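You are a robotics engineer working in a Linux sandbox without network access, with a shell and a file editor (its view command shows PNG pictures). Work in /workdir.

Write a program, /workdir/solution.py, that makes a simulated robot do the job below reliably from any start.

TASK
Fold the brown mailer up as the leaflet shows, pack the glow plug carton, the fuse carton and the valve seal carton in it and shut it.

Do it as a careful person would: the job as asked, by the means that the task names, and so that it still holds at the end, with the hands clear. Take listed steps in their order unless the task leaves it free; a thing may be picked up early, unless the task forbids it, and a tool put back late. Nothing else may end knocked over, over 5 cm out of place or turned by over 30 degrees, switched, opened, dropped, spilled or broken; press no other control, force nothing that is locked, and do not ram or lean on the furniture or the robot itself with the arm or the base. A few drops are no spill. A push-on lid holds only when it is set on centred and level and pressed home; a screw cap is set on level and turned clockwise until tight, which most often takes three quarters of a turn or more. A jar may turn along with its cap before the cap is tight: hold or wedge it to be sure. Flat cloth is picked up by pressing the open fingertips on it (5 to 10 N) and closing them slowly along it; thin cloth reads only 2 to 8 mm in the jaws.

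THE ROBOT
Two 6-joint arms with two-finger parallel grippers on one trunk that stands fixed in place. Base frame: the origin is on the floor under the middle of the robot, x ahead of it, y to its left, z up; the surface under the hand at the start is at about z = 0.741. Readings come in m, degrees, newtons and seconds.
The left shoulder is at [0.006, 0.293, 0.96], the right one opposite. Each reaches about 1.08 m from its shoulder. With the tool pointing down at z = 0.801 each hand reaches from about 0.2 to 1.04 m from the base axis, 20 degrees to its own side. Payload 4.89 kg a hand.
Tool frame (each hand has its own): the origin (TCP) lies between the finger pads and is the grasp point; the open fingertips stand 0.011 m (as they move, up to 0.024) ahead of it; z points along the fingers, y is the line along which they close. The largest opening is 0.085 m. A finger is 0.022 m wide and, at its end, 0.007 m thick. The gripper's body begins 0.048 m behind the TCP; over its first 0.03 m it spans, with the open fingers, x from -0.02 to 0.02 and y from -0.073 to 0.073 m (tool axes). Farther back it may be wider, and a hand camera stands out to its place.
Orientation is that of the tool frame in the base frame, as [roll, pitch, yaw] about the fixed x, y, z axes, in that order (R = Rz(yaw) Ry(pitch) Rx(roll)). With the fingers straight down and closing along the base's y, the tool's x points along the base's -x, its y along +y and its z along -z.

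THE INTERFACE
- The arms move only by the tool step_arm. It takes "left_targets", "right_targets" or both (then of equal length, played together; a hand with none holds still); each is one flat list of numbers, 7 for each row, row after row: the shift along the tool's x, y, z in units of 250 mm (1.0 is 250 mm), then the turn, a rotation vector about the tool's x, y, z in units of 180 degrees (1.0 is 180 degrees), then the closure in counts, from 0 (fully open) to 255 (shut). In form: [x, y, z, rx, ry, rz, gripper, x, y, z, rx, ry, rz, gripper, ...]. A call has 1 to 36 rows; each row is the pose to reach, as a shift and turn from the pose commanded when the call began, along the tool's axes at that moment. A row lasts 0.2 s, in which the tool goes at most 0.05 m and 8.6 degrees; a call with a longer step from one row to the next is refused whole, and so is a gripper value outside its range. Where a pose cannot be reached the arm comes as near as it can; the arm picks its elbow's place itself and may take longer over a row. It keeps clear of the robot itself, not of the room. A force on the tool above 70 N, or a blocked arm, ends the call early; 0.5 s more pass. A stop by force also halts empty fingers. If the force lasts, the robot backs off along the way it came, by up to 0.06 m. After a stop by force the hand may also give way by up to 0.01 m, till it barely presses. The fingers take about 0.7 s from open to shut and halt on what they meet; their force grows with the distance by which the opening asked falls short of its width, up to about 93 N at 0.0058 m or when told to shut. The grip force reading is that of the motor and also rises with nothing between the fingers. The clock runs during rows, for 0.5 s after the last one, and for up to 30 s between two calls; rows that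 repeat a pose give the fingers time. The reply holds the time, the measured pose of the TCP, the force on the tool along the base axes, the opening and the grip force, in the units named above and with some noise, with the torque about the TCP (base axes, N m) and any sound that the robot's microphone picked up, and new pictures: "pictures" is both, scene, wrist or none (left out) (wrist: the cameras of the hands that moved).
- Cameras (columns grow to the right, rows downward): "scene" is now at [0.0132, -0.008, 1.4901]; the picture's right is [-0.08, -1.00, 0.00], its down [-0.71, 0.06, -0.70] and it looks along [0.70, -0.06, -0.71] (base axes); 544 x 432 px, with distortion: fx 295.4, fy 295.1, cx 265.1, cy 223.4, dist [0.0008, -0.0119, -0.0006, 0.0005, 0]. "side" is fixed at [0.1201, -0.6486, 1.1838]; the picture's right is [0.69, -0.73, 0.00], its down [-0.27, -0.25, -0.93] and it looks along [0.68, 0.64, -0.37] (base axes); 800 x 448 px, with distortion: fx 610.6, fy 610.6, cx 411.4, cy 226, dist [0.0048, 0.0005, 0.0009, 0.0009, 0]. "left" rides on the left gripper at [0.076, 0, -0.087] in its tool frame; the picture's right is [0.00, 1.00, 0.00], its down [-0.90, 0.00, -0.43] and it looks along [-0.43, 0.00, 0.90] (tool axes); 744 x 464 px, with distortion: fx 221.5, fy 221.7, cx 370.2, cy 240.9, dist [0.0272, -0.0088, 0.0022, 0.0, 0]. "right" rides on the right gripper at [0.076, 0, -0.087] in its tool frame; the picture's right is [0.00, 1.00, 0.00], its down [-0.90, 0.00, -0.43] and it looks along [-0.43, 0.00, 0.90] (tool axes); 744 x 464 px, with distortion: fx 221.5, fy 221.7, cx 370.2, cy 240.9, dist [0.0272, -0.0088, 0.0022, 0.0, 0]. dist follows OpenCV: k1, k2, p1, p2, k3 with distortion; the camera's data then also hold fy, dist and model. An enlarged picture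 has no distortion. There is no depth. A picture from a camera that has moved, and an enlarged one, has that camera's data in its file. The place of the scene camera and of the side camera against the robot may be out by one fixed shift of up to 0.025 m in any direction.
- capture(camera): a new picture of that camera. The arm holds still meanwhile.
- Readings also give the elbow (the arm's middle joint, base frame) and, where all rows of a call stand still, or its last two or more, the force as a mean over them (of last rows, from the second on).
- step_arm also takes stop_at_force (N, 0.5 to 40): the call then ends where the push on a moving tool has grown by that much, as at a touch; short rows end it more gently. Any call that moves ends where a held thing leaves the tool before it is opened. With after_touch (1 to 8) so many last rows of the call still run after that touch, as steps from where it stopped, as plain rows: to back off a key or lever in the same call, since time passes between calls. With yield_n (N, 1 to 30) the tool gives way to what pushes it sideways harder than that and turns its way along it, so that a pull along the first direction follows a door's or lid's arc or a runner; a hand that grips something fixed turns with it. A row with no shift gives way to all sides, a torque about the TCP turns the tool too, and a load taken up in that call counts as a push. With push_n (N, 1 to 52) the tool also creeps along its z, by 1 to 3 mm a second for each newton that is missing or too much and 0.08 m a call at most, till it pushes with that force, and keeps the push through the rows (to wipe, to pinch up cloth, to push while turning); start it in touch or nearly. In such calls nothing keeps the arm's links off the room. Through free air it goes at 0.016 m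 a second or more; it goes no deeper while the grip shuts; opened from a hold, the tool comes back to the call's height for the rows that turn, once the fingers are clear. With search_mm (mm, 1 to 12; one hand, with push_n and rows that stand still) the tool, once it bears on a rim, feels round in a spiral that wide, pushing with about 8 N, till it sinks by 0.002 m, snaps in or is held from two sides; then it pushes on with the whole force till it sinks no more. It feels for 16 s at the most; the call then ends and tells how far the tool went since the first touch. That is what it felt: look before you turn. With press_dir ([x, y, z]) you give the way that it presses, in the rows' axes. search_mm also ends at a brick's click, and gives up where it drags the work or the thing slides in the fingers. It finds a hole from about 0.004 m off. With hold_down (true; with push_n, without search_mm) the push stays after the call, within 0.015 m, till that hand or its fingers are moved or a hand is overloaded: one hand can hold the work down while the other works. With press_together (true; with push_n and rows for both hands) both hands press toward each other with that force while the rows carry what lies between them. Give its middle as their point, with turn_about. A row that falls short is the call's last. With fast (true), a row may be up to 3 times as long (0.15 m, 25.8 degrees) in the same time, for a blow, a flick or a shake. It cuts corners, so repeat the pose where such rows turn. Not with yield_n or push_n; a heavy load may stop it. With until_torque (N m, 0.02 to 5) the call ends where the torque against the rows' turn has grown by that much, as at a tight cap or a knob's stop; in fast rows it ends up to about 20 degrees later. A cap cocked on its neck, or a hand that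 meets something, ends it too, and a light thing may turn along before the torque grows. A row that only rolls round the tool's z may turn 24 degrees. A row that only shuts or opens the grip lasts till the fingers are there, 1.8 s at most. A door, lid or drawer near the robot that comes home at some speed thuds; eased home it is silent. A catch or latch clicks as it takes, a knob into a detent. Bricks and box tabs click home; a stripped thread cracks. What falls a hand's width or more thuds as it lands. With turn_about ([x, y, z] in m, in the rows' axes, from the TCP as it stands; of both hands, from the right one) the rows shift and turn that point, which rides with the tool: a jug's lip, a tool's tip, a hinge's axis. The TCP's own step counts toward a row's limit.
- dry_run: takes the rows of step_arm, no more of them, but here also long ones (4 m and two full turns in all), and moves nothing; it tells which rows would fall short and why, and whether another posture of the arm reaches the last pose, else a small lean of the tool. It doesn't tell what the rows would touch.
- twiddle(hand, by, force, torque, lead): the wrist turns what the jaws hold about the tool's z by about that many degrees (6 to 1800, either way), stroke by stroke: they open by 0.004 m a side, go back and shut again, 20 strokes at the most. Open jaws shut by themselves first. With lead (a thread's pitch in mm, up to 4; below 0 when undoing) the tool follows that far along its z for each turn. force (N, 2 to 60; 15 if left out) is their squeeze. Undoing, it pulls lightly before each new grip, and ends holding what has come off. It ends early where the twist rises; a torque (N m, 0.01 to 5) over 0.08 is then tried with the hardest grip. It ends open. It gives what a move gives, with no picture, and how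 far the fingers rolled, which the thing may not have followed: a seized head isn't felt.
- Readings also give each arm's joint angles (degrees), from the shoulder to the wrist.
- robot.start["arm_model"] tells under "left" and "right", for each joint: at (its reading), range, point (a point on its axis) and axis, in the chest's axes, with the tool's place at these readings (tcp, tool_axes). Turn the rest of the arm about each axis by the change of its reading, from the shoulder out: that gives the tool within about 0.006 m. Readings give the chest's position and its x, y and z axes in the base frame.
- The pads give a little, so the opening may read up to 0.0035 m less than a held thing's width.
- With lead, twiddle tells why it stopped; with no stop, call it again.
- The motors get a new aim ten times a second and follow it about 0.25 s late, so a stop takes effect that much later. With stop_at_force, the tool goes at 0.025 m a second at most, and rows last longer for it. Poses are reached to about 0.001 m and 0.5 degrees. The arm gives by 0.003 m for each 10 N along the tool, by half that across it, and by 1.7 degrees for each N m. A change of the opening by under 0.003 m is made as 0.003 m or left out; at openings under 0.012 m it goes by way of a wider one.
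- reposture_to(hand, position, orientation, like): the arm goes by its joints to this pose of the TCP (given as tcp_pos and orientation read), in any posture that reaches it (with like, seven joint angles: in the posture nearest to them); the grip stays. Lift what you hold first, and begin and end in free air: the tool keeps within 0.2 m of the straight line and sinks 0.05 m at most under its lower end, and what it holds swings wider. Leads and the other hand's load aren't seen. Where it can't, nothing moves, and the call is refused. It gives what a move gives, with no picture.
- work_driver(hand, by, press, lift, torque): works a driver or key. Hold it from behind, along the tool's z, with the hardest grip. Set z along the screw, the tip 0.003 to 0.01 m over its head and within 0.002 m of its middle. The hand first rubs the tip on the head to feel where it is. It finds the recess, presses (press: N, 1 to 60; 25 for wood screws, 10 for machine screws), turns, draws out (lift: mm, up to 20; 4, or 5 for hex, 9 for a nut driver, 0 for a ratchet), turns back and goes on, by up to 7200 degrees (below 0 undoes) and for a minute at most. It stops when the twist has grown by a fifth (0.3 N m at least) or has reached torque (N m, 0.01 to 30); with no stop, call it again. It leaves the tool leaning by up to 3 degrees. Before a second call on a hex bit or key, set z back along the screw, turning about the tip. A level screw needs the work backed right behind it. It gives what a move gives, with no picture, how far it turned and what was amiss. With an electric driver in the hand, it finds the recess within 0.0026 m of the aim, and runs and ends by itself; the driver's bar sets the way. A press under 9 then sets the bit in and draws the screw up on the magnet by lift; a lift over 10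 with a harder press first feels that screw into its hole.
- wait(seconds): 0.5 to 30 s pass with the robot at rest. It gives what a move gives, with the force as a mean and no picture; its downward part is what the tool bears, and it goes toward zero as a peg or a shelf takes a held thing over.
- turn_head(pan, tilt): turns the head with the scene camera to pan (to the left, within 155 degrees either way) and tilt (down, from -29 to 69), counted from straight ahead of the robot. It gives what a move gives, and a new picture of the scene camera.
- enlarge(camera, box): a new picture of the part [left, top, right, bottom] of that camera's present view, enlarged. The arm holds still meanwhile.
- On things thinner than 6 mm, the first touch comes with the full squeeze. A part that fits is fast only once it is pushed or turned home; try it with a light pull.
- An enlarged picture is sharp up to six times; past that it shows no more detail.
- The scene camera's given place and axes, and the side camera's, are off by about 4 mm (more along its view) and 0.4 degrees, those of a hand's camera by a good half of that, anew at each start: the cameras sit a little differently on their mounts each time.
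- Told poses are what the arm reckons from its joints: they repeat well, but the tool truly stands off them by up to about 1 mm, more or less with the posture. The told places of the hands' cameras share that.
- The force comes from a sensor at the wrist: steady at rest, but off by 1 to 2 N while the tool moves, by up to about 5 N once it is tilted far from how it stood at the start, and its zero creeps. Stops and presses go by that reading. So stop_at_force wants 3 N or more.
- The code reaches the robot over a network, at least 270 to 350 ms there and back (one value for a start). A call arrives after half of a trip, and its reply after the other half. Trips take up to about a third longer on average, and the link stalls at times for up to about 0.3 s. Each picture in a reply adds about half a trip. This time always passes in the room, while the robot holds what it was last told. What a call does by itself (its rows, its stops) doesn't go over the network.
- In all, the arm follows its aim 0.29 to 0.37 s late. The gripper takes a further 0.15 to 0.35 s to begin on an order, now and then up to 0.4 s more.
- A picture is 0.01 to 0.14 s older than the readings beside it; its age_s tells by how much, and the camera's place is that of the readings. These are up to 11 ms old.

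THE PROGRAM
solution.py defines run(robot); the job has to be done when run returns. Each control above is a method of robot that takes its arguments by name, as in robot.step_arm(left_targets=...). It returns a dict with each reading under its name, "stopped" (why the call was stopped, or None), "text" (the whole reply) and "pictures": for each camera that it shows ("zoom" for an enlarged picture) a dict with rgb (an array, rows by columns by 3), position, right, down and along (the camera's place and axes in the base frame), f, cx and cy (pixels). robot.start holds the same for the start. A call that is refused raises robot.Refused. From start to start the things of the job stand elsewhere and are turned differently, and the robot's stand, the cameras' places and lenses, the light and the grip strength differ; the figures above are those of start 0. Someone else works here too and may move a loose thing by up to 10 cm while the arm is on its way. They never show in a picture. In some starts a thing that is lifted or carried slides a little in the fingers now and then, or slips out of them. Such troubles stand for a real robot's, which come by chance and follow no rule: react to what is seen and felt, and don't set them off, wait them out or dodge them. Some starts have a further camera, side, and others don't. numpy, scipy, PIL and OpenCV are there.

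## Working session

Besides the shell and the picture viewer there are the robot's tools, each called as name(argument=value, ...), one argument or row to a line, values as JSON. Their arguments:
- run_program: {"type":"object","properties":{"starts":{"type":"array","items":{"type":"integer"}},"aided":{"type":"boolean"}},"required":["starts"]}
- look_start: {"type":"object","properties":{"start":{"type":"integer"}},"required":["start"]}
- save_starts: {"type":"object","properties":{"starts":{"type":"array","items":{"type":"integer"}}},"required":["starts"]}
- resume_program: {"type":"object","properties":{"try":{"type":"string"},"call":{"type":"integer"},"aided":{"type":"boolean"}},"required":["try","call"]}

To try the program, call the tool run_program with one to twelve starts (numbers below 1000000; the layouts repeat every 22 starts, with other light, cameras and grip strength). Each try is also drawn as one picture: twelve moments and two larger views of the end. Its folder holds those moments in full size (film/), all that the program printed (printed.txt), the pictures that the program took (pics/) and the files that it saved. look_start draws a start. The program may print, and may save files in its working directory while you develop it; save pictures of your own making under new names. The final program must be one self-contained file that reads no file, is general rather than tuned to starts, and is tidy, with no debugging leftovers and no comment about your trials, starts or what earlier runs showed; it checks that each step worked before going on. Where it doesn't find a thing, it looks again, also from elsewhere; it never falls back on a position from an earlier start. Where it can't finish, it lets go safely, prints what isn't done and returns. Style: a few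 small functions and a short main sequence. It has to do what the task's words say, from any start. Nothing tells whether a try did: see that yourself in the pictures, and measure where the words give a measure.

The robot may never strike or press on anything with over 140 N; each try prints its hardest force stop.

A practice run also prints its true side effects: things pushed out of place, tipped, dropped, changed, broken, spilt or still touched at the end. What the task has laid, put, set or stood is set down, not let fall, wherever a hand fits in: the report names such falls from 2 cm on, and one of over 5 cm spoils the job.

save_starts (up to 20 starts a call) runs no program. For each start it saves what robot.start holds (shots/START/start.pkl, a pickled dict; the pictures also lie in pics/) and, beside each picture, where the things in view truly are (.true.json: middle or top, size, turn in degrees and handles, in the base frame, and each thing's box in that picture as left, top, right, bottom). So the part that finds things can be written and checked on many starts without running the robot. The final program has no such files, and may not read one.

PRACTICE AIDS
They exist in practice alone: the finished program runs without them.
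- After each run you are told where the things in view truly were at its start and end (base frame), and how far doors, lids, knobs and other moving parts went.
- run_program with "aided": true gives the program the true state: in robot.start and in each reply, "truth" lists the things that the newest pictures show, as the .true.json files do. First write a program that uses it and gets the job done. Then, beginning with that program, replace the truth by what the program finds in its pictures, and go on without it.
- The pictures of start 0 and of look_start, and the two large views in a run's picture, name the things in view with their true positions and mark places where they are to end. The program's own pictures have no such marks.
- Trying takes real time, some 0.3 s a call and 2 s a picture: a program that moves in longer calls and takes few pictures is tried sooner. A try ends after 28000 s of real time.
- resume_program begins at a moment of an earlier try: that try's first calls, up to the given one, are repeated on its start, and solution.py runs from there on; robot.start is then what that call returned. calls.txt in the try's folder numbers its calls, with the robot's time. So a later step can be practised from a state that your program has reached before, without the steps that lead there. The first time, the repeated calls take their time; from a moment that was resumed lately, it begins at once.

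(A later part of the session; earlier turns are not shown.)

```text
truly, at the start (base frame, m): brown mailer middle [0.868, 0.075, 0.741], turned 60.0 degrees; glow plug carton middle [0.846, 0.332, 0.748], turned -77.0 degrees; brown mailer inside top [0.864, 0.077, 0.742], turned 60.0 degrees; fuse carton middle [0.764, -0.259, 0.748], turned -75.0 degrees; valve seal carton middle [0.956, -0.307, 0.748], turned -37.0 degrees; brown mailer tuck flap middle [0.637, 0.208, 0.741], turned to -0.0 degrees (shut 90.0, open 0.0); brown mailer lid middle [0.711, 0.166, 0.741], turned to -0.0 degrees (shut 90.0, open 0.0); brown mailer left lid wing middle [0.655, 0.068, 0.741], turned to 0.0 degrees (shut 90.0, open 0.0); brown mailer right lid wing middle [0.768, 0.263, 0.741], turned to 0.0 degrees (shut 90.0, open 0.0); brown mailer back wall middle [0.789, 0.121, 0.741], turned to -0.0 degrees (shut 90.0, open 0.0); brown mailer left back ear middle [0.73, 0.016, 0.741], turned to 0.0 degrees (shut 90.0, open 0.0); brown mailer right back ear middle [0.85, 0.224, 0.741], turned to 0.0 degrees (shut 90.0, open 0.0); brown mailer left inner wall middle [0.764, -0.105, 0.741], turned to 0.0 degrees (shut 90.0, open 0.0); brown mailer left wall top middle [0.782, -0.073, 0.741], turned to 0.0 degrees (shut 90.0, open 0.0); brown mailer left outer wall middle [0.801, -0.04, 0.741], turned to -0.0 degrees (shut 90.0, open 0.0); brown mailer right outer wall middle [0.934, 0.191, 0.741], turned to -0.0 degrees (shut 90.0, open 0.0)
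truly, at the end (base frame, m): brown mailer middle [0.711, 0.18, 0.741], turned -90.0 degrees; glow plug carton middle [0.75, 0.192, 0.751], turned -90.0 degrees; brown mailer inside top [0.715, 0.18, 0.742], turned -90.0 degrees; fuse carton middle [0.709, 0.143, 0.751], turned -91.0 degrees; valve seal carton middle [0.703, 0.223, 0.751], turned 0.0 degrees; brown mailer left wall top middle [0.711, 0.275, 0.81], turned to 91.3 degrees (shut 90.0, open 0.0); brown mailer right wall top middle [0.71, 0.085, 0.81], turned to 91.8 degrees (shut 90.0, open 0.0); brown mailer left front ear middle [0.68, 0.275, 0.774], turned to 89.5 degrees (shut 90.0, open 0.0); brown mailer left outer wall middle [0.711, 0.278, 0.776], turned to 89.6 degrees (shut 90.0, open 0.0); brown mailer right front ear middle [0.678, 0.085, 0.774], turned to 89.5 degrees (shut 90.0, open 0.0); brown mailer right outer wall middle [0.71, 0.081, 0.776], turned to 89.6 degrees (shut 90.0, open 0.0); brown mailer left inner wall middle [0.711, 0.271, 0.776], turned to 88.1 degrees (shut 90.0, open 0.0); brown mailer left lid wing middle [0.713, 0.265, 0.782], turned to 95.3 degrees (shut 90.0, open 0.0); brown mailer right inner wall middle [0.71, 0.089, 0.776], turned to 87.6 degrees (shut 90.0, open 0.0); brown mailer right lid wing middle [0.712, 0.096, 0.782], turned to 96.7 degrees (shut 90.0, open 0.0); brown mailer left back ear middle [0.742, 0.275, 0.774], turned to 89.5 degrees (shut 90.0, open 0.0)
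truly, parts that move: brown mailer tuck flap turns from 90 (shut) to 0 (open) degrees: -0 at the start, -0.3 to 114.9 on the way, 88.1 at the end; brown mailer lid turns from 90 (shut) to 0 (open) degrees: -0 at the start, -19.4 to 91.5 on the way, 91.5 at the end; brown mailer left lid wing turns from 90 (shut) to 0 (open) degrees: 0 at the start, -0.4 to 167.4 on the way, 95.3 at the end; brown mailer right lid wing turns from 90 (shut) to 0 (open) degrees: 0 at the start, 0 to 169.8 on the way, 96.7 at the end; brown mailer back wall turns from 90 (shut) to 0 (open) degrees: -0 at the start, -0.6 to 144.5 on the way, 90.9 at the end; brown mailer left back ear turns from 90 (shut) to 0 (open) degrees: 0 at the start, -20.6 to 149.9 on the way, 89.5 at the end; brown mailer right back ear turns from 90 (shut) to 0 (open) degrees: 0 at the start, -20.6 to 149.2 on the way, 89.5 at the end; brown mailer left inner wall turns from 90 (shut) to 0 (open) degrees: 0 at the start, 0 to 109.6 on the way, 88.1 at the end

start 600021: the program ran to its end; ended at 984 s after 495 calls; force stops 0; side effects: none; picture: runs/118_start600021/film.png
truly, at the start (base frame, m): brown mailer middle [0.763, -0.166, 0.744], turned -86.0 degrees; glow plug carton middle [0.783, 0.22, 0.752], turned 109.0 degrees; brown mailer inside top [0.767, -0.166, 0.746], turned -86.0 degrees; fuse carton middle [0.9, -0.389, 0.751], turned 21.0 degrees; valve seal carton middle [0.72, -0.479, 0.752], turned -54.0 degrees; brown mailer right front ear middle [0.681, -0.292, 0.744], turned to -0.0 degrees (shut 90.0, open 0.0); brown mailer left front ear middle [0.666, -0.052, 0.744], turned to -0.0 degrees (shut 90.0, open 0.0); brown mailer right inner wall middle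 [0.776, -0.374, 0.744], turned to 0.0 degrees (shut 90.0, open 0.0); brown mailer left inner wall middle [0.75, 0.041, 0.744], turned to 0.0 degrees (shut 90.0, open 0.0); brown mailer right wall top middle [0.774, -0.337, 0.744], turned to 0.0 degrees (shut 90.0, open 0.0); brown mailer left wall top middle [0.752, 0.004, 0.744], turned to 0.0 degrees (shut 90.0, open 0.0); brown mailer front wall middle [0.673, -0.172, 0.744], turned to 0.0 degrees (shut 90.0, open 0.0); brown mailer right outer wall middle [0.772, -0.299, 0.744], turned to -0.0 degrees (shut 90.0, open 0.0); brown mailer left outer wall middle [0.755, -0.034, 0.744], turned to -0.0 degrees (shut 90.0, open 0.0)
truly, at the end (base frame, m): brown mailer middle [0.716, 0.166, 0.744], turned -90.0 degrees; glow plug carton middle [0.756, 0.179, 0.755], turned 90.0 degrees; brown mailer inside top [0.72, 0.166, 0.746], turned -90.0 degrees; fuse carton middle [0.716, 0.127, 0.754], turned 91.0 degrees; valve seal carton middle [0.709, 0.208, 0.755], turned 0.0 degrees; brown mailer right wall top middle [0.716, 0.07, 0.813], turned to 91.2 degrees (shut 90.0, open 0.0); brown mailer left wall top middle [0.717, 0.261, 0.813], turned to 90.9 degrees (shut 90.0, open 0.0); brown mailer left front ear middle [0.685, 0.261, 0.778], turned to 89.5 degrees (shut 90.0, open 0.0); brown mailer right front ear middle [0.684, 0.071, 0.778], turned to 89.5 degrees (shut 90.0, open 0.0); brown mailer left outer wall middle [0.717, 0.264, 0.779], turned to 89.6 degrees (shut 90.0, open 0.0); brown mailer right outer wall middle [0.716, 0.067, 0.779], turned to 89.6 degrees (shut 90.0, open 0.0); brown mailer left inner wall middle [0.717, 0.257, 0.779], turned to 88.5 degrees (shut 90.0, open 0.0); brown mailer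 left lid wing middle [0.718, 0.25, 0.786], turned to 94.8 degrees (shut 90.0, open 0.0); brown mailer right inner wall middle [0.716, 0.074, 0.779], turned to 88.2 degrees (shut 90.0, open 0.0); brown mailer right lid wing middle [0.718, 0.081, 0.785], turned to 94.9 degrees (shut 90.0, open 0.0); brown mailer right back ear middle [0.747, 0.07, 0.777], turned to 89.5 degrees (shut 90.0, open 0.0)
truly, parts that move: brown mailer right front ear turns from 90 (shut) to 0 (open) degrees: -0 at the start, -5.9 to 153.1 on the way, 89.5 at the end; brown mailer left front ear turns from 90 (shut) to 0 (open) degrees: -0 at the start, -5.9 to 151.7 on the way, 89.5 at the end; brown mailer right inner wall turns from 90 (shut) to 0 (open) degrees: 0 at the start, 0 to 116.2 on the way, 88.2 at the end; brown mailer left inner wall turns from 90 (shut) to 0 (open) degrees: 0 at the start, 0 to 116.7 on the way, 88.5 at the end; brown mailer right wall top turns from 90 (shut) to 0 (open) degrees: 0 at the start, 0 to 94.4 on the way, 91.2 at the end; brown mailer left wall top turns from 90 (shut) to 0 (open) degrees: 0 at the start, 0 to 94.6 on the way, 90.9 at the end; brown mailer front wall turns from 90 (shut) to 0 (open) degrees: 0 at the start, -3.8 to 138.1 on the way, 89.3 at the end; brown mailer right outer wall turns from 90 (shut) to 0 (open) degrees: -0 at the start, -0 to 90.4 on the way, 89.6 at the end

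start 600022: the program ran to its end; ended at 1186 s after 585 calls; force stops 0; side effects: none; picture: runs/118_start600022/film.png
truly, at the start (base frame, m): brown mailer middle [0.81, -0.209, 0.738], turned 135.0 degrees; glow plug carton middle [0.834, 0.135, 0.746], turned -128.0 degrees; brown mailer inside top [0.807, -0.212, 0.739], turned 135.0 degrees; fuse carton middle [0.796, -0.557, 0.745], turned -92.0 degrees; valve seal carton middle [1.021, -0.54, 0.745], turned 58.0 degrees; brown mailer tuck flap middle [0.622, -0.397, 0.738], turned to -0.0 degrees (shut 90.0, open 0.0); brown mailer lid middle [0.683, -0.336, 0.738], turned to -0.0 degrees (shut 90.0, open 0.0); brown mailer left lid wing middle [0.763, -0.416, 0.738], turned to 0.0 degrees (shut 90.0, open 0.0); brown mailer right inner wall middle [0.663, -0.062, 0.738], turned to 0.0 degrees (shut 90.0, open 0.0); brown mailer right lid wing middle [0.603, -0.257, 0.738], turned to 0.0 degrees (shut 90.0, open 0.0); brown mailer right wall top middle [0.689, -0.088, 0.738], turned to -0.0 degrees (shut 90.0, open 0.0); brown mailer back wall middle [0.746, -0.273, 0.738], turned to -0.0 degrees (shut 90.0, open 0.0); brown mailer right outer wall middle [0.716, -0.115, 0.738], turned to -0.0 degrees (shut 90.0, open 0.0); brown mailer right back ear middle [0.662, -0.187, 0.738], turned to 0.0 degrees (shut 90.0, open 0.0); brown mailer left back ear middle [0.832, -0.357, 0.738], turned to 0.0 degrees (shut 90.0, open 0.0); brown mailer right front ear middle [0.789, -0.06, 0.738], turned to -0.0 degrees (shut 90.0, open 0.0)
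truly, at the end (base frame, m): brown mailer middle [0.774, 0.157, 0.738], turned -91.0 degrees; glow plug carton middle [0.813, 0.172, 0.749], turned 89.0 degrees; brown mailer inside top [0.778, 0.157, 0.739], turned -91.0 degrees; fuse carton middle [0.772, 0.119, 0.748], turned -89.0 degrees; valve seal carton middle [0.765, 0.204, 0.748], turned 179.0 degrees; brown mailer left wall top middle [0.775, 0.252, 0.807], turned to 90.5 degrees (shut 90.0, open 0.0); brown mailer right wall top middle [0.772, 0.062, 0.807], turned to 90.1 degrees (shut 90.0, open 0.0); brown mailer left front ear middle [0.743, 0.253, 0.771], turned to 89.5 degrees (shut 90.0, open 0.0); brown mailer left outer wall middle [0.775, 0.256, 0.773], turned to 89.6 degrees (shut 90.0, open 0.0); brown mailer right front ear middle [0.741, 0.063, 0.771], turned to 89.5 degrees (shut 90.0, open 0.0); brown mailer right outer wall middle [0.772, 0.059, 0.773], turned to 89.6 degrees (shut 90.0, open 0.0); brown mailer left inner wall middle [0.775, 0.249, 0.773], turned to 88.9 degrees (shut 90.0, open 0.0); brown mailer left lid wing middle [0.777, 0.242, 0.779], turned to 94.8 degrees (shut 90.0, open 0.0); brown mailer right inner wall middle [0.772, 0.066, 0.773], turned to 89.3 degrees (shut 90.0, open 0.0); brown mailer right lid wing middle [0.774, 0.073, 0.779], turned to 95.8 degrees (shut 90.0, open 0.0); brown mailer left back ear middle [0.806, 0.252, 0.771], turned to 89.5 degrees (shut 90.0, open 0.0)
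truly, parts that move: brown mailer tuck flap turns from 90 (shut) to 0 (open) degrees: -0 at the start, -0.4 to 113.3 on the way, 88.1 at the end; brown mailer lid turns from 90 (shut) to 0 (open) degrees: -0 at the start, -20.4 to 91.5 on the way, 91.5 at the end; brown mailer left lid wing turns from 90 (shut) to 0 (open) degrees: 0 at the start, 0 to 167.9 on the way, 94.8 at the end; brown mailer right inner wall turns from 90 (shut) to 0 (open) degrees: 0 at the start, -0.1 to 116.4 on the way, 89.3 at the end; brown mailer right lid wing turns from 90 (shut) to 0 (open) degrees: 0 at the start, 0 to 167.8 on the way, 95.8 at the end; brown mailer right wall top turns from 90 (shut) to 0 (open) degrees: -0 at the start, -0.1 to 94.1 on the way, 90.1 at the end; brown mailer back wall turns from 90 (shut) to 0 (open) degrees: -0 at the start, -0.8 to 145.9 on the way, 90.9 at the end; brown mailer right outer wall turns from 90 (shut) to 0 (open) degrees: -0 at the start, -0 to 90.3 on the way, 89.6 at the end
```

run_program(
  starts=[600023,600024,600025,600026,600027,600028,600029,600030,600031,600032,600033],
)

```text
start 600023: the program ran to its end; ended at 1073 s after 533 calls; force stops 0; side effects: none; picture: runs/119_start600023/film.png
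truly, at the start (base frame, m): brown mailer middle [0.74, -0.24, 0.75], turned -109.0 degrees; glow plug carton middle [0.772, 0.214, 0.757], turned 146.0 degrees; brown mailer inside top [0.744, -0.242, 0.751], turned -109.0 degrees; fuse carton middle [0.642, -0.569, 0.757], turned -132.0 degrees; valve seal carton middle [0.81, -0.537, 0.756], turned 123.0 degrees; brown mailer left front ear middle [0.694, -0.098, 0.75], turned to -0.0 degrees (shut 90.0, open 0.0); brown mailer left inner wall middle [0.807, -0.044, 0.75], turned to 0.0 degrees (shut 90.0, open 0.0); brown mailer left wall top middle [0.795, -0.079, 0.75], turned to 0.0 degrees (shut 90.0, open 0.0); brown mailer left outer wall middle [0.783, -0.115, 0.75], turned to -0.0 degrees (shut 90.0, open 0.0); brown mailer front wall middle [0.654, -0.211, 0.75], turned to 0.0 degrees (shut 90.0, open 0.0); brown mailer right inner wall middle [0.672, -0.437, 0.75], turned to 0.0 degrees (shut 90.0, open 0.0); brown mailer right front ear middle [0.616, -0.325, 0.75], turned to -0.0 degrees (shut 90.0, open 0.0); brown mailer right wall top middle [0.684, -0.402, 0.75], turned to 0.0 degrees (shut 90.0, open 0.0); brown mailer left back ear middle [0.863, -0.156, 0.75], turned to 0.0 degrees (shut 90.0, open 0.0); brown mailer right outer wall middle [0.697, -0.366, 0.75], turned to -0.0 degrees (shut 90.0, open 0.0); brown mailer back wall middle [0.826, -0.27, 0.75], turned to -0.0 degrees (shut 90.0, open 0.0)
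truly, at the end (base frame, m): brown mailer middle [0.696, 0.164, 0.75], turned -90.0 degrees; glow plug carton middle [0.734, 0.181, 0.76], turned 91.0 degrees; brown mailer inside top [0.7, 0.164, 0.751], turned -90.0 degrees; fuse carton middle [0.694, 0.127, 0.76], turned -89.0 degrees; valve seal carton middle [0.687, 0.21, 0.759], turned -179.0 degrees; brown mailer left wall top middle [0.696, 0.259, 0.819], turned to 90.5 degrees (shut 90.0, open 0.0); brown mailer right wall top middle [0.696, 0.069, 0.819], turned to 91.1 degrees (shut 90.0, open 0.0); brown mailer left front ear middle [0.664, 0.259, 0.783], turned to 89.5 degrees (shut 90.0, open 0.0); brown mailer left outer wall middle [0.696, 0.262, 0.785], turned to 89.6 degrees (shut 90.0, open 0.0); brown mailer right front ear middle [0.665, 0.069, 0.783], turned to 89.5 degrees (shut 90.0, open 0.0); brown mailer right outer wall middle [0.696, 0.065, 0.785], turned to 89.6 degrees (shut 90.0, open 0.0); brown mailer left inner wall middle [0.696, 0.255, 0.785], turned to 88.9 degrees (shut 90.0, open 0.0); brown mailer left lid wing middle [0.697, 0.248, 0.791], turned to 95.5 degrees (shut 90.0, open 0.0); brown mailer right inner wall middle [0.696, 0.073, 0.785], turned to 88.3 degrees (shut 90.0, open 0.0); brown mailer right lid wing middle [0.698, 0.079, 0.791], turned to 95.0 degrees (shut 90.0, open 0.0); brown mailer left back ear middle [0.726, 0.259, 0.783], turned to 89.5 degrees (shut 90.0, open 0.0)
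truly, parts that move: brown mailer left front ear turns from 90 (shut) to 0 (open) degrees: -0 at the start, -5.3 to 149.5 on the way, 89.5 at the end; brown mailer left inner wall turns from 90 (shut) to 0 (open) degrees: 0 at the start, 0 to 115.5 on the way, 88.9 at the end; brown mailer left wall top turns from 90 (shut) to 0 (open) degrees: 0 at the start, 0 to 94.1 on the way, 90.5 at the end; brown mailer left outer wall turns from 90 (shut) to 0 (open) degrees: -0 at the start, -0 to 90.4 on the way, 89.6 at the end; brown mailer front wall turns from 90 (shut) to 0 (open) degrees: 0 at the start, -3.7 to 138.3 on the way, 89.3 at the end; brown mailer right inner wall turns from 90 (shut) to 0 (open) degrees: 0 at the start, 0 to 114.7 on the way, 88.3 at the end; brown mailer right front ear turns from 90 (shut) to 0 (open) degrees: -0 at the start, -5.3 to 152.6 on the way, 89.5 at the end; brown mailer right wall top turns from 90 (shut) to 0 (open) degrees: 0 at the start, 0 to 94.4 on the way, 91.1 at the end

start 600024: the program ran to its end; ended at 1065 s after 519 calls; force stops 0; side effects: none; picture: runs/119_start600024/film.png
truly, at the start (base frame, m): brown mailer middle [0.732, -0.018, 0.734], turned -78.0 degrees; glow plug carton middle [0.792, 0.327, 0.741], turned 47.0 degrees; brown mailer inside top [0.736, -0.017, 0.735], turned -78.0 degrees; fuse carton middle [0.952, -0.18, 0.74], turned -32.0 degrees; valve seal carton middle [0.854, -0.315, 0.741], turned 163.0 degrees; brown mailer right front ear middle [0.67, -0.154, 0.734], turned to -0.0 degrees (shut 90.0, open 0.0); brown mailer right inner wall middle [0.777, -0.221, 0.734], turned to 0.0 degrees (shut 90.0, open 0.0); brown mailer right wall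 top middle [0.769, -0.185, 0.734], turned to 0.0 degrees (shut 90.0, open 0.0); brown mailer right outer wall middle [0.761, -0.148, 0.734], turned to -0.0 degrees (shut 90.0, open 0.0); brown mailer left front ear middle [0.619, 0.08, 0.734], turned to -0.0 degrees (shut 90.0, open 0.0); brown mailer left inner wall middle [0.687, 0.185, 0.734], turned to 0.0 degrees (shut 90.0, open 0.0); brown mailer front wall middle [0.643, -0.037, 0.734], turned to 0.0 degrees (shut 90.0, open 0.0); brown mailer left wall top middle [0.695, 0.149, 0.734], turned to 0.0 degrees (shut 90.0, open 0.0); brown mailer left outer wall middle [0.704, 0.112, 0.734], turned to -0.0 degrees (shut 90.0, open 0.0); brown mailer right back ear middle [0.845, -0.116, 0.734], turned to 0.0 degrees (shut 90.0, open 0.0); brown mailer left back ear middle [0.794, 0.119, 0.734], turned to 0.0 degrees (shut 90.0, open 0.0)
truly, at the end (base frame, m): brown mailer middle [0.692, 0.163, 0.734], turned -90.0 degrees; glow plug carton middle [0.731, 0.175, 0.744], turned -90.0 degrees; brown mailer inside top [0.696, 0.163, 0.735], turned -90.0 degrees; fuse carton middle [0.69, 0.127, 0.743], turned -90.0 degrees; valve seal carton middle [0.685, 0.206, 0.744], turned -180.0 degrees; brown mailer left wall top middle [0.693, 0.259, 0.803], turned to 90.4 degrees (shut 90.0, open 0.0); brown mailer right wall top middle [0.692, 0.068, 0.803], turned to 91.4 degrees (shut 90.0, open 0.0); brown mailer left front ear middle [0.661, 0.259, 0.767], turned to 89.5 degrees (shut 90.0, open 0.0); brown mailer right front ear middle [0.66, 0.068, 0.767], turned to 89.5 degrees (shut 90.0, open 0.0); brown mailer left outer wall middle [0.693, 0.262, 0.769], turned to 89.6 degrees (shut 90.0, open 0.0); brown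 mailer right outer wall middle [0.692, 0.065, 0.769], turned to 89.6 degrees (shut 90.0, open 0.0); brown mailer left inner wall middle [0.693, 0.255, 0.769], turned to 89.0 degrees (shut 90.0, open 0.0); brown mailer left lid wing middle [0.694, 0.248, 0.775], turned to 94.9 degrees (shut 90.0, open 0.0); brown mailer right inner wall middle [0.692, 0.072, 0.769], turned to 88.0 degrees (shut 90.0, open 0.0); brown mailer right lid wing middle [0.693, 0.079, 0.775], turned to 94.9 degrees (shut 90.0, open 0.0); brown mailer left back ear middle [0.723, 0.258, 0.766], turned to 89.5 degrees (shut 90.0, open 0.0)
truly, parts that move: brown mailer right front ear turns from 90 (shut) to 0 (open) degrees: -0 at the start, -5.3 to 150.6 on the way, 89.5 at the end; brown mailer right inner wall turns from 90 (shut) to 0 (open) degrees: 0 at the start, 0 to 120.8 on the way, 88 at the end; brown mailer right wall top turns from 90 (shut) to 0 (open) degrees: 0 at the start, 0 to 94.5 on the way, 91.4 at the end; brown mailer right outer wall turns from 90 (shut) to 0 (open) degrees: -0 at the start, -0 to 90.4 on the way, 89.6 at the end; brown mailer left front ear turns from 90 (shut) to 0 (open) degrees: -0 at the start, -5.3 to 153 on the way, 89.5 at the end; brown mailer left inner wall turns from 90 (shut) to 0 (open) degrees: 0 at the start, 0 to 120.3 on the way, 89 at the end; brown mailer front wall turns from 90 (shut) to 0 (open) degrees: 0 at the start, -3.5 to 138.1 on the way, 89.3 at the end; brown mailer left wall top turns from 90 (shut) to 0 (open) degrees: 0 at the start, 0 to 93.5 on the way, 90.4 at the end

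start 600025: the program ran to its end; ended at 1100 s after 532 calls; force stops 0; side effects: none; picture: runs/119_start600025/film.png
truly, at the start (base frame, m): brown mailer middle [0.776, -0.209, 0.731], turned -97.0 degrees; glow plug carton middle [0.943, 0.173, 0.739], turned -61.0 degrees; brown mailer inside top [0.78, -0.21, 0.733], turned -97.0 degrees; fuse carton middle [0.907, -0.453, 0.738], turned 67.0 degrees; valve seal carton middle [0.917, -0.569, 0.738], turned 129.0 degrees; brown mailer right front ear middle [0.672, -0.318, 0.731], turned to -0.0 degrees (shut 90.0, open 0.0); brown mailer right inner wall middle [0.751, -0.416, 0.731], turned to 0.0 degrees (shut 90.0, open 0.0); brown mailer right wall top middle [0.755, -0.379, 0.731], turned to 0.0 degrees (shut 90.0, open 0.0); brown mailer left front ear middle [0.701, -0.079, 0.731], turned to -0.0 degrees (shut 90.0, open 0.0); brown mailer right outer wall middle [0.76, -0.341, 0.731], turned to -0.0 degrees (shut 90.0, open 0.0); brown mailer left inner wall middle [0.801, -0.003, 0.731], turned to 0.0 degrees (shut 90.0, open 0.0); brown mailer left wall top middle [0.796, -0.04, 0.731], turned to 0.0 degrees (shut 90.0, open 0.0); brown mailer front wall middle [0.686, -0.198, 0.731], turned to 0.0 degrees (shut 90.0, open 0.0); brown mailer left outer wall middle [0.792, -0.077, 0.731], turned to -0.0 degrees (shut 90.0, open 0.0)
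truly, at the end (base frame, m): brown mailer middle [0.757, 0.16, 0.731], turned -90.0 degrees; glow plug carton middle [0.796, 0.172, 0.742], turned -90.0 degrees; fuse carton middle [0.757, 0.126, 0.741], turned 90.0 degrees; valve seal carton middle [0.751, 0.205, 0.741], turned -179.0 degrees; brown mailer left wall top middle [0.757, 0.255, 0.8], turned to 90.8 degrees (shut 90.0, open 0.0); brown mailer right wall top middle [0.757, 0.065, 0.8], turned to 90.8 degrees (shut 90.0, open 0.0); brown mailer left front ear middle [0.725, 0.255, 0.765], turned to 89.5 degrees (shut 90.0, open 0.0); brown mailer left outer wall middle [0.757, 0.258, 0.766], turned to 89.6 degrees (shut 90.0, open 0.0); brown mailer right front ear middle [0.726, 0.065, 0.765], turned to 89.5 degrees (shut 90.0, open 0.0); brown mailer right outer wall middle [0.757, 0.061, 0.766], turned to 89.6 degrees (shut 90.0, open 0.0); brown mailer left inner wall middle [0.757, 0.251, 0.766], turned to 88.6 degrees (shut 90.0, open 0.0); brown mailer left lid wing middle [0.759, 0.245, 0.773], turned to 94.4 degrees (shut 90.0, open 0.0); brown mailer right inner wall middle [0.757, 0.068, 0.766], turned to 88.6 degrees (shut 90.0, open 0.0); brown mailer right lid wing middle [0.759, 0.075, 0.773], turned to 94.9 degrees (shut 90.0, open 0.0); brown mailer left back ear middle [0.788, 0.255, 0.764], turned to 89.5 degrees (shut 90.0, open 0.0); brown mailer right back ear middle [0.788, 0.065, 0.764], turned to 89.5 degrees (shut 90.0, open 0.0)
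truly, parts that move: brown mailer right front ear turns from 90 (shut) to 0 (open) degrees: -0 at the start, -5.9 to 151.9 on the way, 89.5 at the end; brown mailer right inner wall turns from 90 (shut) to 0 (open) degrees: 0 at the start, 0 to 110.5 on the way, 88.6 at the end; brown mailer right wall top turns from 90 (shut) to 0 (open) degrees: 0 at the start, 0 to 94.6 on the way, 90.8 at the end; brown mailer left front ear turns from 90 (shut) to 0 (open) degrees: -0 at the start, -5.9 to 151.7 on the way, 89.5 at the end; brown mailer right outer wall turns from 90 (shut) to 0 (open) degrees: -0 at the start, -0 to 90.4 on the way, 89.6 at the end; brown mailer left inner wall turns from 90 (shut) to 0 (open) degrees: 0 at the start, 0 to 110.3 on the way, 88.6 at the end; brown mailer left wall top turns from 90 (shut) to 0 (open) degrees: 0 at the start, 0 to 94.7 on the way, 90.8 at the end; brown mailer front wall turns from 90 (shut) to 0 (open) degrees: 0 at the start, -3.9 to 138.5 on the way, 89.3 at the end

start 600026: the program ran to its end; ended at 1144 s after 557 calls; force stops 0; side effects: none; picture: runs/119_start600026/film.png
truly, at the start (base frame, m): brown mailer middle [0.741, -0.029, 0.737], turned -93.0 degrees; glow plug carton middle [0.949, 0.365, 0.745], turned -24.0 degrees; brown mailer inside top [0.745, -0.029, 0.739], turned -93.0 degrees; fuse carton middle [0.952, -0.38, 0.743], turned -20.0 degrees; valve seal carton middle [1.042, -0.184, 0.745], turned 166.0 degrees; brown mailer left front ear middle [0.657, 0.096, 0.737], turned to -0.0 degrees (shut 90.0, open 0.0); brown mailer left wall top middle [0.75, 0.141, 0.737], turned to 0.0 degrees (shut 90.0, open 0.0); brown mailer left inner wall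 middle [0.752, 0.179, 0.737], turned to 0.0 degrees (shut 90.0, open 0.0); brown mailer left outer wall middle [0.748, 0.104, 0.737], turned to -0.0 degrees (shut 90.0, open 0.0); brown mailer right inner wall middle [0.729, -0.237, 0.737], turned to 0.0 degrees (shut 90.0, open 0.0); brown mailer front wall middle [0.65, -0.024, 0.737], turned to -0.0 degrees (shut 90.0, open 0.0); brown mailer right wall top middle [0.731, -0.2, 0.737], turned to 0.0 degrees (shut 90.0, open 0.0); brown mailer right front ear middle [0.645, -0.144, 0.737], turned to -0.0 degrees (shut 90.0, open 0.0); brown mailer left back ear middle [0.836, 0.086, 0.737], turned to 0.0 degrees (shut 90.0, open 0.0); brown mailer right outer wall middle [0.733, -0.162, 0.737], turned to -0.0 degrees (shut 90.0, open 0.0); brown mailer back wall middle [0.832, -0.034, 0.737], turned to -0.0 degrees (shut 90.0, open 0.0)
truly, at the end (base frame, m): brown mailer middle [0.775, 0.161, 0.737], turned -90.0 degrees; glow plug carton middle [0.814, 0.174, 0.748], turned -90.0 degrees; brown mailer inside top [0.779, 0.161, 0.739], turned -90.0 degrees; fuse carton middle [0.774, 0.127, 0.746], turned -90.0 degrees; valve seal carton middle [0.77, 0.206, 0.748], turned 180.0 degrees; brown mailer left wall top middle [0.775, 0.256, 0.806], turned to 90.1 degrees (shut 90.0, open 0.0); brown mailer right wall top middle [0.774, 0.065, 0.806], turned to 90.7 degrees (shut 90.0, open 0.0); brown mailer left front ear middle [0.743, 0.256, 0.771], turned to 89.5 degrees (shut 90.0, open 0.0); brown mailer left outer wall middle [0.775, 0.259, 0.772], turned to 89.6 degrees (shut 90.0, open 0.0); brown mailer right front ear middle [0.743, 0.066, 0.771], turned to 89.5 degrees (shut 90.0, open 0.0); brown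 mailer right outer wall middle [0.774, 0.062, 0.772], turned to 89.6 degrees (shut 90.0, open 0.0); brown mailer left inner wall middle [0.775, 0.252, 0.772], turned to 89.4 degrees (shut 90.0, open 0.0); brown mailer left lid wing middle [0.776, 0.245, 0.778], turned to 94.9 degrees (shut 90.0, open 0.0); brown mailer right inner wall middle [0.774, 0.069, 0.772], turned to 88.7 degrees (shut 90.0, open 0.0); brown mailer right lid wing middle [0.776, 0.076, 0.778], turned to 94.9 degrees (shut 90.0, open 0.0); brown mailer left back ear middle [0.805, 0.256, 0.77], turned to 89.5 degrees (shut 90.0, open 0.0)
truly, parts that move: brown mailer left front ear turns from 90 (shut) to 0 (open) degrees: -0 at the start, -6.4 to 151.8 on the way, 89.5 at the end; brown mailer left wall top turns from 90 (shut) to 0 (open) degrees: 0 at the start, 0 to 94 on the way, 90.1 at the end; brown mailer left inner wall turns from 90 (shut) to 0 (open) degrees: 0 at the start, 0 to 118 on the way, 89.4 at the end; brown mailer left outer wall turns from 90 (shut) to 0 (open) degrees: -0 at the start, -0 to 90.4 on the way, 89.6 at the end; brown mailer right inner wall turns from 90 (shut) to 0 (open) degrees: 0 at the start, 0 to 118.8 on the way, 88.7 at the end; brown mailer front wall turns from 90 (shut) to 0 (open) degrees: -0 at the start, -3.5 to 138.6 on the way, 89.3 at the end; brown mailer right wall top turns from 90 (shut) to 0 (open) degrees: 0 at the start, 0 to 94 on the way, 90.7 at the end; brown mailer right front ear turns from 90 (shut) to 0 (open) degrees: -0 at the start, -6.4 to 150.9 on the way, 89.5 at the end

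start 600027: the program ran to its end; ended at 1239 s after 593 calls; force stops 0; side effects: none; picture: runs/119_start600027/film.png
truly, at the start (base frame, m): brown mailer middle [0.759, -0.09, 0.746], turned -64.0 degrees; glow plug carton middle [0.7, 0.256, 0.754], turned -106.0 degrees; brown mailer inside top [0.762, -0.088, 0.748], turned -64.0 degrees; fuse carton middle [0.729, -0.356, 0.752], turned -170.0 degrees; valve seal carton middle [1.036, -0.225, 0.753], turned -25.0 degrees; brown mailer left inner wall middle [0.668, 0.098, 0.746], turned to 0.0 degrees (shut 90.0, open 0.0); brown mailer right front ear middle [0.73, -0.237, 0.746], turned to -0.0 degrees (shut 90.0, open 0.0); brown mailer left wall top middle [0.684, 0.064, 0.746], turned to 0.0 degrees (shut 90.0, open 0.0); brown mailer left outer wall middle [0.701, 0.03, 0.746], turned to -0.0 degrees (shut 90.0, open 0.0); brown mailer left back ear middle [0.787, 0.057, 0.746], turned to 0.0 degrees (shut 90.0, open 0.0); brown mailer front wall middle [0.677, -0.129, 0.746], turned to 0.0 degrees (shut 90.0, open 0.0); brown mailer left front ear middle [0.626, -0.021, 0.746], turned to -0.0 degrees (shut 90.0, open 0.0); brown mailer left lid wing middle [0.872, 0.09, 0.746], turned to 0.0 degrees (shut 90.0, open 0.0); brown mailer right wall top middle [0.833, -0.244, 0.746], turned to 0.0 degrees (shut 90.0, open 0.0); brown mailer right outer wall middle [0.816, -0.21, 0.746], turned to -0.0 degrees (shut 90.0, open 0.0); brown mailer right inner wall middle [0.849, -0.277, 0.746], turned to 0.0 degrees (shut 90.0, open 0.0)
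truly, at the end (base frame, m): brown mailer middle [0.732, 0.169, 0.746], turned -91.0 degrees; glow plug carton middle [0.773, 0.184, 0.757], turned 89.0 degrees; brown mailer inside top [0.736, 0.169, 0.748], turned -91.0 degrees; fuse carton middle [0.73, 0.133, 0.755], turned -91.0 degrees; valve seal carton middle [0.729, 0.213, 0.756], turned -1.0 degrees; brown mailer left wall top middle [0.734, 0.265, 0.815], turned to 90.9 degrees (shut 90.0, open 0.0); brown mailer right wall top middle [0.731, 0.074, 0.815], turned to 91.5 degrees (shut 90.0, open 0.0); brown mailer left front ear middle [0.702, 0.265, 0.78], turned to 89.5 degrees (shut 90.0, open 0.0); brown mailer left outer wall middle [0.734, 0.268, 0.781], turned to 89.6 degrees (shut 90.0, open 0.0); brown mailer right front ear middle [0.699, 0.075, 0.78], turned to 89.5 degrees (shut 90.0, open 0.0); brown mailer right outer wall middle [0.731, 0.071, 0.781], turned to 89.6 degrees (shut 90.0, open 0.0); brown mailer left inner wall middle [0.733, 0.261, 0.781], turned to 88.5 degrees (shut 90.0, open 0.0); brown mailer left lid wing middle [0.735, 0.254, 0.788], turned to 94.5 degrees (shut 90.0, open 0.0); brown mailer right inner wall middle [0.731, 0.078, 0.781], turned to 87.9 degrees (shut 90.0, open 0.0); brown mailer right lid wing middle [0.732, 0.085, 0.788], turned to 96.2 degrees (shut 90.0, open 0.0); brown mailer left back ear middle [0.764, 0.264, 0.779], turned to 89.5 degrees (shut 90.0, open 0.0)
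truly, parts that move: brown mailer left inner wall turns from 90 (shut) to 0 (open) degrees: 0 at the start, 0 to 118.5 on the way, 88.5 at the end; brown mailer right front ear turns from 90 (shut) to 0 (open) degrees: -0 at the start, -6.2 to 151.5 on the way, 89.5 at the end; brown mailer left wall top turns from 90 (shut) to 0 (open) degrees: 0 at the start, -0.1 to 94.4 on the way, 90.9 at the end; brown mailer left outer wall turns from 90 (shut) to 0 (open) degrees: -0 at the start, -0 to 90.4 on the way, 89.6 at the end; brown mailer left back ear turns from 90 (shut) to 0 (open) degrees: 0 at the start, -21 to 152.5 on the way, 89.5 at the end; brown mailer front wall turns from 90 (shut) to 0 (open) degrees: 0 at the start, -3.7 to 138.7 on the way, 89.4 at the end; brown mailer left front ear turns from 90 (shut) to 0 (open) degrees: -0 at the start, -6.1 to 151.1 on the way, 89.5 at the end; brown mailer left lid wing turns from 90 (shut) to 0 (open) degrees: 0 at the start, -0.5 to 166.8 on the way, 94.5 at the end

start 600028: the program ran to its end; ended at 1046 s after 521 calls; force stops 0; side effects: none; picture: runs/119_start600028/film.png
truly, at the start (base frame, m): brown mailer middle [0.791, -0.131, 0.742], turned -135.0 degrees; glow plug carton middle [0.711, 0.307, 0.749], turned 31.0 degrees; brown mailer inside top [0.793, -0.134, 0.744], turned -135.0 degrees; fuse carton middle [0.719, -0.392, 0.748], turned -118.0 degrees; valve seal carton middle [0.875, -0.433, 0.749], turned -66.0 degrees; brown mailer right inner wall middle [0.644, -0.279, 0.742], turned to 0.0 degrees (shut 90.0, open 0.0); brown mailer right wall top middle [0.67, -0.252, 0.742], turned to 0.0 degrees (shut 90.0, open 0.0); brown mailer right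 outer wall middle [0.697, -0.225, 0.742], turned to -0.0 degrees (shut 90.0, open 0.0); brown mailer right front ear middle [0.642, -0.153, 0.742], turned to -0.0 degrees (shut 90.0, open 0.0); brown mailer right back ear middle [0.769, -0.28, 0.742], turned to 0.0 degrees (shut 90.0, open 0.0); brown mailer front wall middle [0.726, -0.067, 0.742], turned to 0.0 degrees (shut 90.0, open 0.0); brown mailer right lid wing middle [0.839, -0.338, 0.742], turned to 0.0 degrees (shut 90.0, open 0.0); brown mailer left front ear middle [0.812, 0.017, 0.742], turned to -0.0 degrees (shut 90.0, open 0.0)
truly, at the end (base frame, m): brown mailer middle [0.688, 0.165, 0.742], turned -91.0 degrees; glow plug carton middle [0.727, 0.179, 0.752], turned -91.0 degrees; brown mailer inside top [0.692, 0.165, 0.744], turned -91.0 degrees; fuse carton middle [0.686, 0.13, 0.751], turned -91.0 degrees; valve seal carton middle [0.682, 0.211, 0.752], turned -1.0 degrees; brown mailer left wall top middle [0.689, 0.26, 0.811], turned to 90.5 degrees (shut 90.0, open 0.0); brown mailer right wall top middle [0.687, 0.069, 0.811], turned to 91.2 degrees (shut 90.0, open 0.0); brown mailer left front ear middle [0.657, 0.26, 0.775], turned to 89.5 degrees (shut 90.0, open 0.0); brown mailer right front ear middle [0.655, 0.07, 0.775], turned to 89.5 degrees (shut 90.0, open 0.0); brown mailer left outer wall middle [0.689, 0.263, 0.777], turned to 89.6 degrees (shut 90.0, open 0.0); brown mailer right outer wall middle [0.687, 0.066, 0.777], turned to 89.6 degrees (shut 90.0, open 0.0); brown mailer left inner wall middle [0.689, 0.256, 0.777], turned to 88.9 degrees (shut 90.0, open 0.0); brown mailer left lid wing middle [0.691, 0.249, 0.783], turned to 94.9 degrees (shut 90.0, open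 0.0); brown mailer right inner wall middle [0.687, 0.073, 0.777], turned to 88.2 degrees (shut 90.0, open 0.0); brown mailer right lid wing middle [0.689, 0.08, 0.783], turned to 94.8 degrees (shut 90.0, open 0.0); brown mailer left back ear middle [0.72, 0.259, 0.775], turned to 89.5 degrees (shut 90.0, open 0.0)
truly, parts that move: brown mailer right inner wall turns from 90 (shut) to 0 (open) degrees: 0 at the start, 0 to 112.7 on the way, 88.2 at the end; brown mailer right wall top turns from 90 (shut) to 0 (open) degrees: 0 at the start, 0 to 94.5 on the way, 91.2 at the end; brown mailer right outer wall turns from 90 (shut) to 0 (open) degrees: -0 at the start, -0 to 90.4 on the way, 89.6 at the end; brown mailer right front ear turns from 90 (shut) to 0 (open) degrees: -0 at the start, -7.3 to 154 on the way, 89.5 at the end; brown mailer right back ear turns from 90 (shut) to 0 (open) degrees: 0 at the start, -22 to 150.2 on the way, 89.5 at the end; brown mailer front wall turns from 90 (shut) to 0 (open) degrees: 0 at the start, -3.8 to 139 on the way, 89.4 at the end; brown mailer right lid wing turns from 90 (shut) to 0 (open) degrees: 0 at the start, 0 to 168.3 on the way, 94.8 at the end; brown mailer left front ear turns from 90 (shut) to 0 (open) degrees: -0 at the start, -7.3 to 152.2 on the way, 89.5 at the end

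start 600029: the program ran to its end; ended at 1072 s after 518 calls; force stops 0; side effects: none; picture: runs/119_start600029/film.png
truly, at the start (base frame, m): brown mailer middle [0.742, 0.064, 0.751], turned -54.0 degrees; glow plug carton middle [0.809, 0.407, 0.758], turned 148.0 degrees; brown mailer inside top [0.745, 0.066, 0.753], turned -54.0 degrees; fuse carton middle [0.878, -0.226, 0.758], turned -38.0 degrees; valve seal carton middle [0.935, -0.333, 0.758], turned -141.0 degrees; brown mailer right front ear middle [0.739, -0.086, 0.751], turned to -0.0 degrees (shut 90.0, open 0.0); brown mailer left inner wall middle [0.62, 0.232, 0.751], turned to 0.0 degrees (shut 90.0, open 0.0); brown mailer left back ear middle [0.744, 0.214, 0.751], turned to 0.0 degrees (shut 90.0, open 0.0); brown mailer left lid wing middle [0.822, 0.261, 0.751], turned to 0.0 degrees (shut 90.0, open 0.0); brown mailer left wall top middle [0.642, 0.202, 0.751], turned to 0.0 degrees (shut 90.0, open 0.0); brown mailer right wall top middle [0.842, -0.075, 0.751], turned to 0.0 degrees (shut 90.0, open 0.0); brown mailer front wall middle [0.668, 0.011, 0.751], turned to 0.0 degrees (shut 90.0, open 0.0); brown mailer right inner wall middle [0.864, -0.105, 0.751], turned to 0.0 degrees (shut 90.0, open 0.0); brown mailer right outer wall middle [0.82, -0.044, 0.751], turned to -0.0 degrees (shut 90.0, open 0.0); brown mailer left outer wall middle [0.664, 0.172, 0.751], turned to -0.0 degrees (shut 90.0, open 0.0); brown mailer left front ear middle [0.599, 0.109, 0.751], turned to -0.0 degrees (shut 90.0, open 0.0)
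truly, at the end (base frame, m): brown mailer middle [0.709, 0.17, 0.751], turned -90.0 degrees; glow plug carton middle [0.748, 0.184, 0.761], turned 90.0 degrees; brown mailer inside top [0.713, 0.17, 0.753], turned -90.0 degrees; fuse carton middle [0.705, 0.136, 0.761], turned -90.0 degrees; valve seal carton middle [0.704, 0.217, 0.761], turned -180.0 degrees; brown mailer left wall top middle [0.709, 0.265, 0.82], turned to 90.9 degrees (shut 90.0, open 0.0); brown mailer right wall top middle [0.709, 0.075, 0.82], turned to 91.3 degrees (shut 90.0, open 0.0); brown mailer left front ear middle [0.677, 0.265, 0.785], turned to 89.5 degrees (shut 90.0, open 0.0); brown mailer left outer wall middle [0.709, 0.269, 0.786], turned to 89.6 degrees (shut 90.0, open 0.0); brown mailer right front ear middle [0.677, 0.075, 0.785], turned to 89.5 degrees (shut 90.0, open 0.0); brown mailer right outer wall middle [0.709, 0.072, 0.786], turned to 89.6 degrees (shut 90.0, open 0.0); brown mailer left inner wall middle [0.709, 0.262, 0.786], turned to 88.5 degrees (shut 90.0, open 0.0); brown mailer left lid wing middle [0.71, 0.255, 0.792], turned to 95.7 degrees (shut 90.0, open 0.0); brown mailer right inner wall middle [0.709, 0.079, 0.786], turned to 88.1 degrees (shut 90.0, open 0.0); brown mailer right lid wing middle [0.71, 0.086, 0.792], turned to 95.1 degrees (shut 90.0, open 0.0); brown mailer left back ear middle [0.739, 0.265, 0.784], turned to 89.5 degrees (shut 90.0, open 0.0)
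truly, parts that move: brown mailer right front ear turns from 90 (shut) to 0 (open) degrees: -0 at the start, -6.5 to 151.5 on the way, 89.5 at the end; brown mailer left inner wall turns from 90 (shut) to 0 (open) degrees: 0 at the start, 0 to 115.3 on the way, 88.5 at the end; brown mailer left back ear turns from 90 (shut) to 0 (open) degrees: 0 at the start, -21.8 to 151.6 on the way, 89.5 at the end; brown mailer left lid wing turns from 90 (shut) to 0 (open) degrees: 0 at the start, -0.2 to 167.1 on the way, 95.7 at the end; brown mailer left wall top turns from 90 (shut) to 0 (open) degrees: 0 at the start, 0 to 94.5 on the way, 90.9 at the end; brown mailer right wall top turns from 90 (shut) to 0 (open) degrees: 0 at the start, 0 to 94.7 on the way, 91.3 at the end; brown mailer front wall turns from 90 (shut) to 0 (open) degrees: 0 at the start, -3.7 to 138.9 on the way, 89.3 at the end; brown mailer right inner wall turns from 90 (shut) to 0 (open) degrees: 0 at the start, 0 to 116.1 on the way, 88.1 at the end

start 600030: the program ran to its end; ended at 989 s after 498 calls; force stops 0; side effects: none; picture: runs/119_start600030/film.png
truly, at the start (base frame, m): brown mailer middle [0.785, -0.014, 0.749], turned -53.0 degrees; glow plug carton middle [0.769, 0.443, 0.756], turned 103.0 degrees; brown mailer inside top [0.789, -0.011, 0.75], turned -53.0 degrees; fuse carton middle [0.67, -0.374, 0.756], turned 179.0 degrees; valve seal carton middle [0.858, -0.407, 0.756], turned 96.0 degrees; brown mailer left inner wall middle [0.661, 0.153, 0.749], turned to 0.0 degrees (shut 90.0, open 0.0); brown mailer left wall top middle [0.684, 0.123, 0.749], turned to 0.0 degrees (shut 90.0, open 0.0); brown mailer left outer wall middle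 [0.706, 0.093, 0.749], turned to -0.0 degrees (shut 90.0, open 0.0); brown mailer left back ear middle [0.786, 0.136, 0.749], turned to 0.0 degrees (shut 90.0, open 0.0); brown mailer left front ear middle [0.642, 0.029, 0.749], turned to -0.0 degrees (shut 90.0, open 0.0); brown mailer left lid wing middle [0.863, 0.184, 0.749], turned to 0.0 degrees (shut 90.0, open 0.0); brown mailer back wall middle [0.859, 0.04, 0.749], turned to -0.0 degrees (shut 90.0, open 0.0); brown mailer front wall middle [0.712, -0.068, 0.749], turned to 0.0 degrees (shut 90.0, open 0.0); brown mailer lid middle [0.93, 0.094, 0.749], turned to -0.0 degrees (shut 90.0, open 0.0); brown mailer right front ear middle [0.785, -0.164, 0.749], turned to -0.0 degrees (shut 90.0, open 0.0)
truly, at the end (base frame, m): brown mailer middle [0.719, 0.167, 0.749], turned -90.0 degrees; glow plug carton middle [0.76, 0.18, 0.759], turned 90.0 degrees; brown mailer inside top [0.723, 0.167, 0.75], turned -90.0 degrees; fuse carton middle [0.72, 0.129, 0.759], turned 90.0 degrees; valve seal carton middle [0.714, 0.208, 0.759], turned -180.0 degrees; brown mailer left wall top middle [0.719, 0.262, 0.818], turned to 90.9 degrees (shut 90.0, open 0.0); brown mailer right wall top middle [0.718, 0.071, 0.818], turned to 91.9 degrees (shut 90.0, open 0.0); brown mailer left front ear middle [0.688, 0.262, 0.782], turned to 89.5 degrees (shut 90.0, open 0.0); brown mailer left outer wall middle [0.719, 0.265, 0.784], turned to 89.6 degrees (shut 90.0, open 0.0); brown mailer right front ear middle [0.687, 0.072, 0.782], turned to 89.5 degrees (shut 90.0, open 0.0); brown mailer right outer wall middle [0.718, 0.068, 0.784], turned to 89.6 degrees (shut 90.0, open 0.0); brown mailer left inner wall middle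 [0.719, 0.258, 0.784], turned to 88.5 degrees (shut 90.0, open 0.0); brown mailer left lid wing middle [0.721, 0.252, 0.79], turned to 94.7 degrees (shut 90.0, open 0.0); brown mailer right lid wing middle [0.72, 0.082, 0.79], turned to 94.8 degrees (shut 90.0, open 0.0); brown mailer right inner wall middle [0.718, 0.075, 0.784], turned to 87.5 degrees (shut 90.0, open 0.0); brown mailer left back ear middle [0.75, 0.262, 0.782], turned to 89.5 degrees (shut 90.0, open 0.0)
truly, parts that move: brown mailer left inner wall turns from 90 (shut) to 0 (open) degrees: 0 at the start, 0 to 120.2 on the way, 88.5 at the end; brown mailer left wall top turns from 90 (shut) to 0 (open) degrees: 0 at the start, 0 to 94.9 on the way, 90.9 at the end; brown mailer left outer wall turns from 90 (shut) to 0 (open) degrees: -0 at the start, -0 to 90.4 on the way, 89.6 at the end; brown mailer left back ear turns from 90 (shut) to 0 (open) degrees: 0 at the start, -20 to 152.3 on the way, 89.5 at the end; brown mailer left front ear turns from 90 (shut) to 0 (open) degrees: -0 at the start, -6.8 to 152 on the way, 89.5 at the end; brown mailer left lid wing turns from 90 (shut) to 0 (open) degrees: 0 at the start, -0.5 to 168 on the way, 94.7 at the end; brown mailer back wall turns from 90 (shut) to 0 (open) degrees: -0 at the start, -0.7 to 144.2 on the way, 91 at the end; brown mailer front wall turns from 90 (shut) to 0 (open) degrees: 0 at the start, -3.8 to 139 on the way, 89.3 at the end

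start 600031: the program ran to its end; ended at 986 s after 502 calls; force stops 0; side effects: none; picture: runs/119_start600031/film.png
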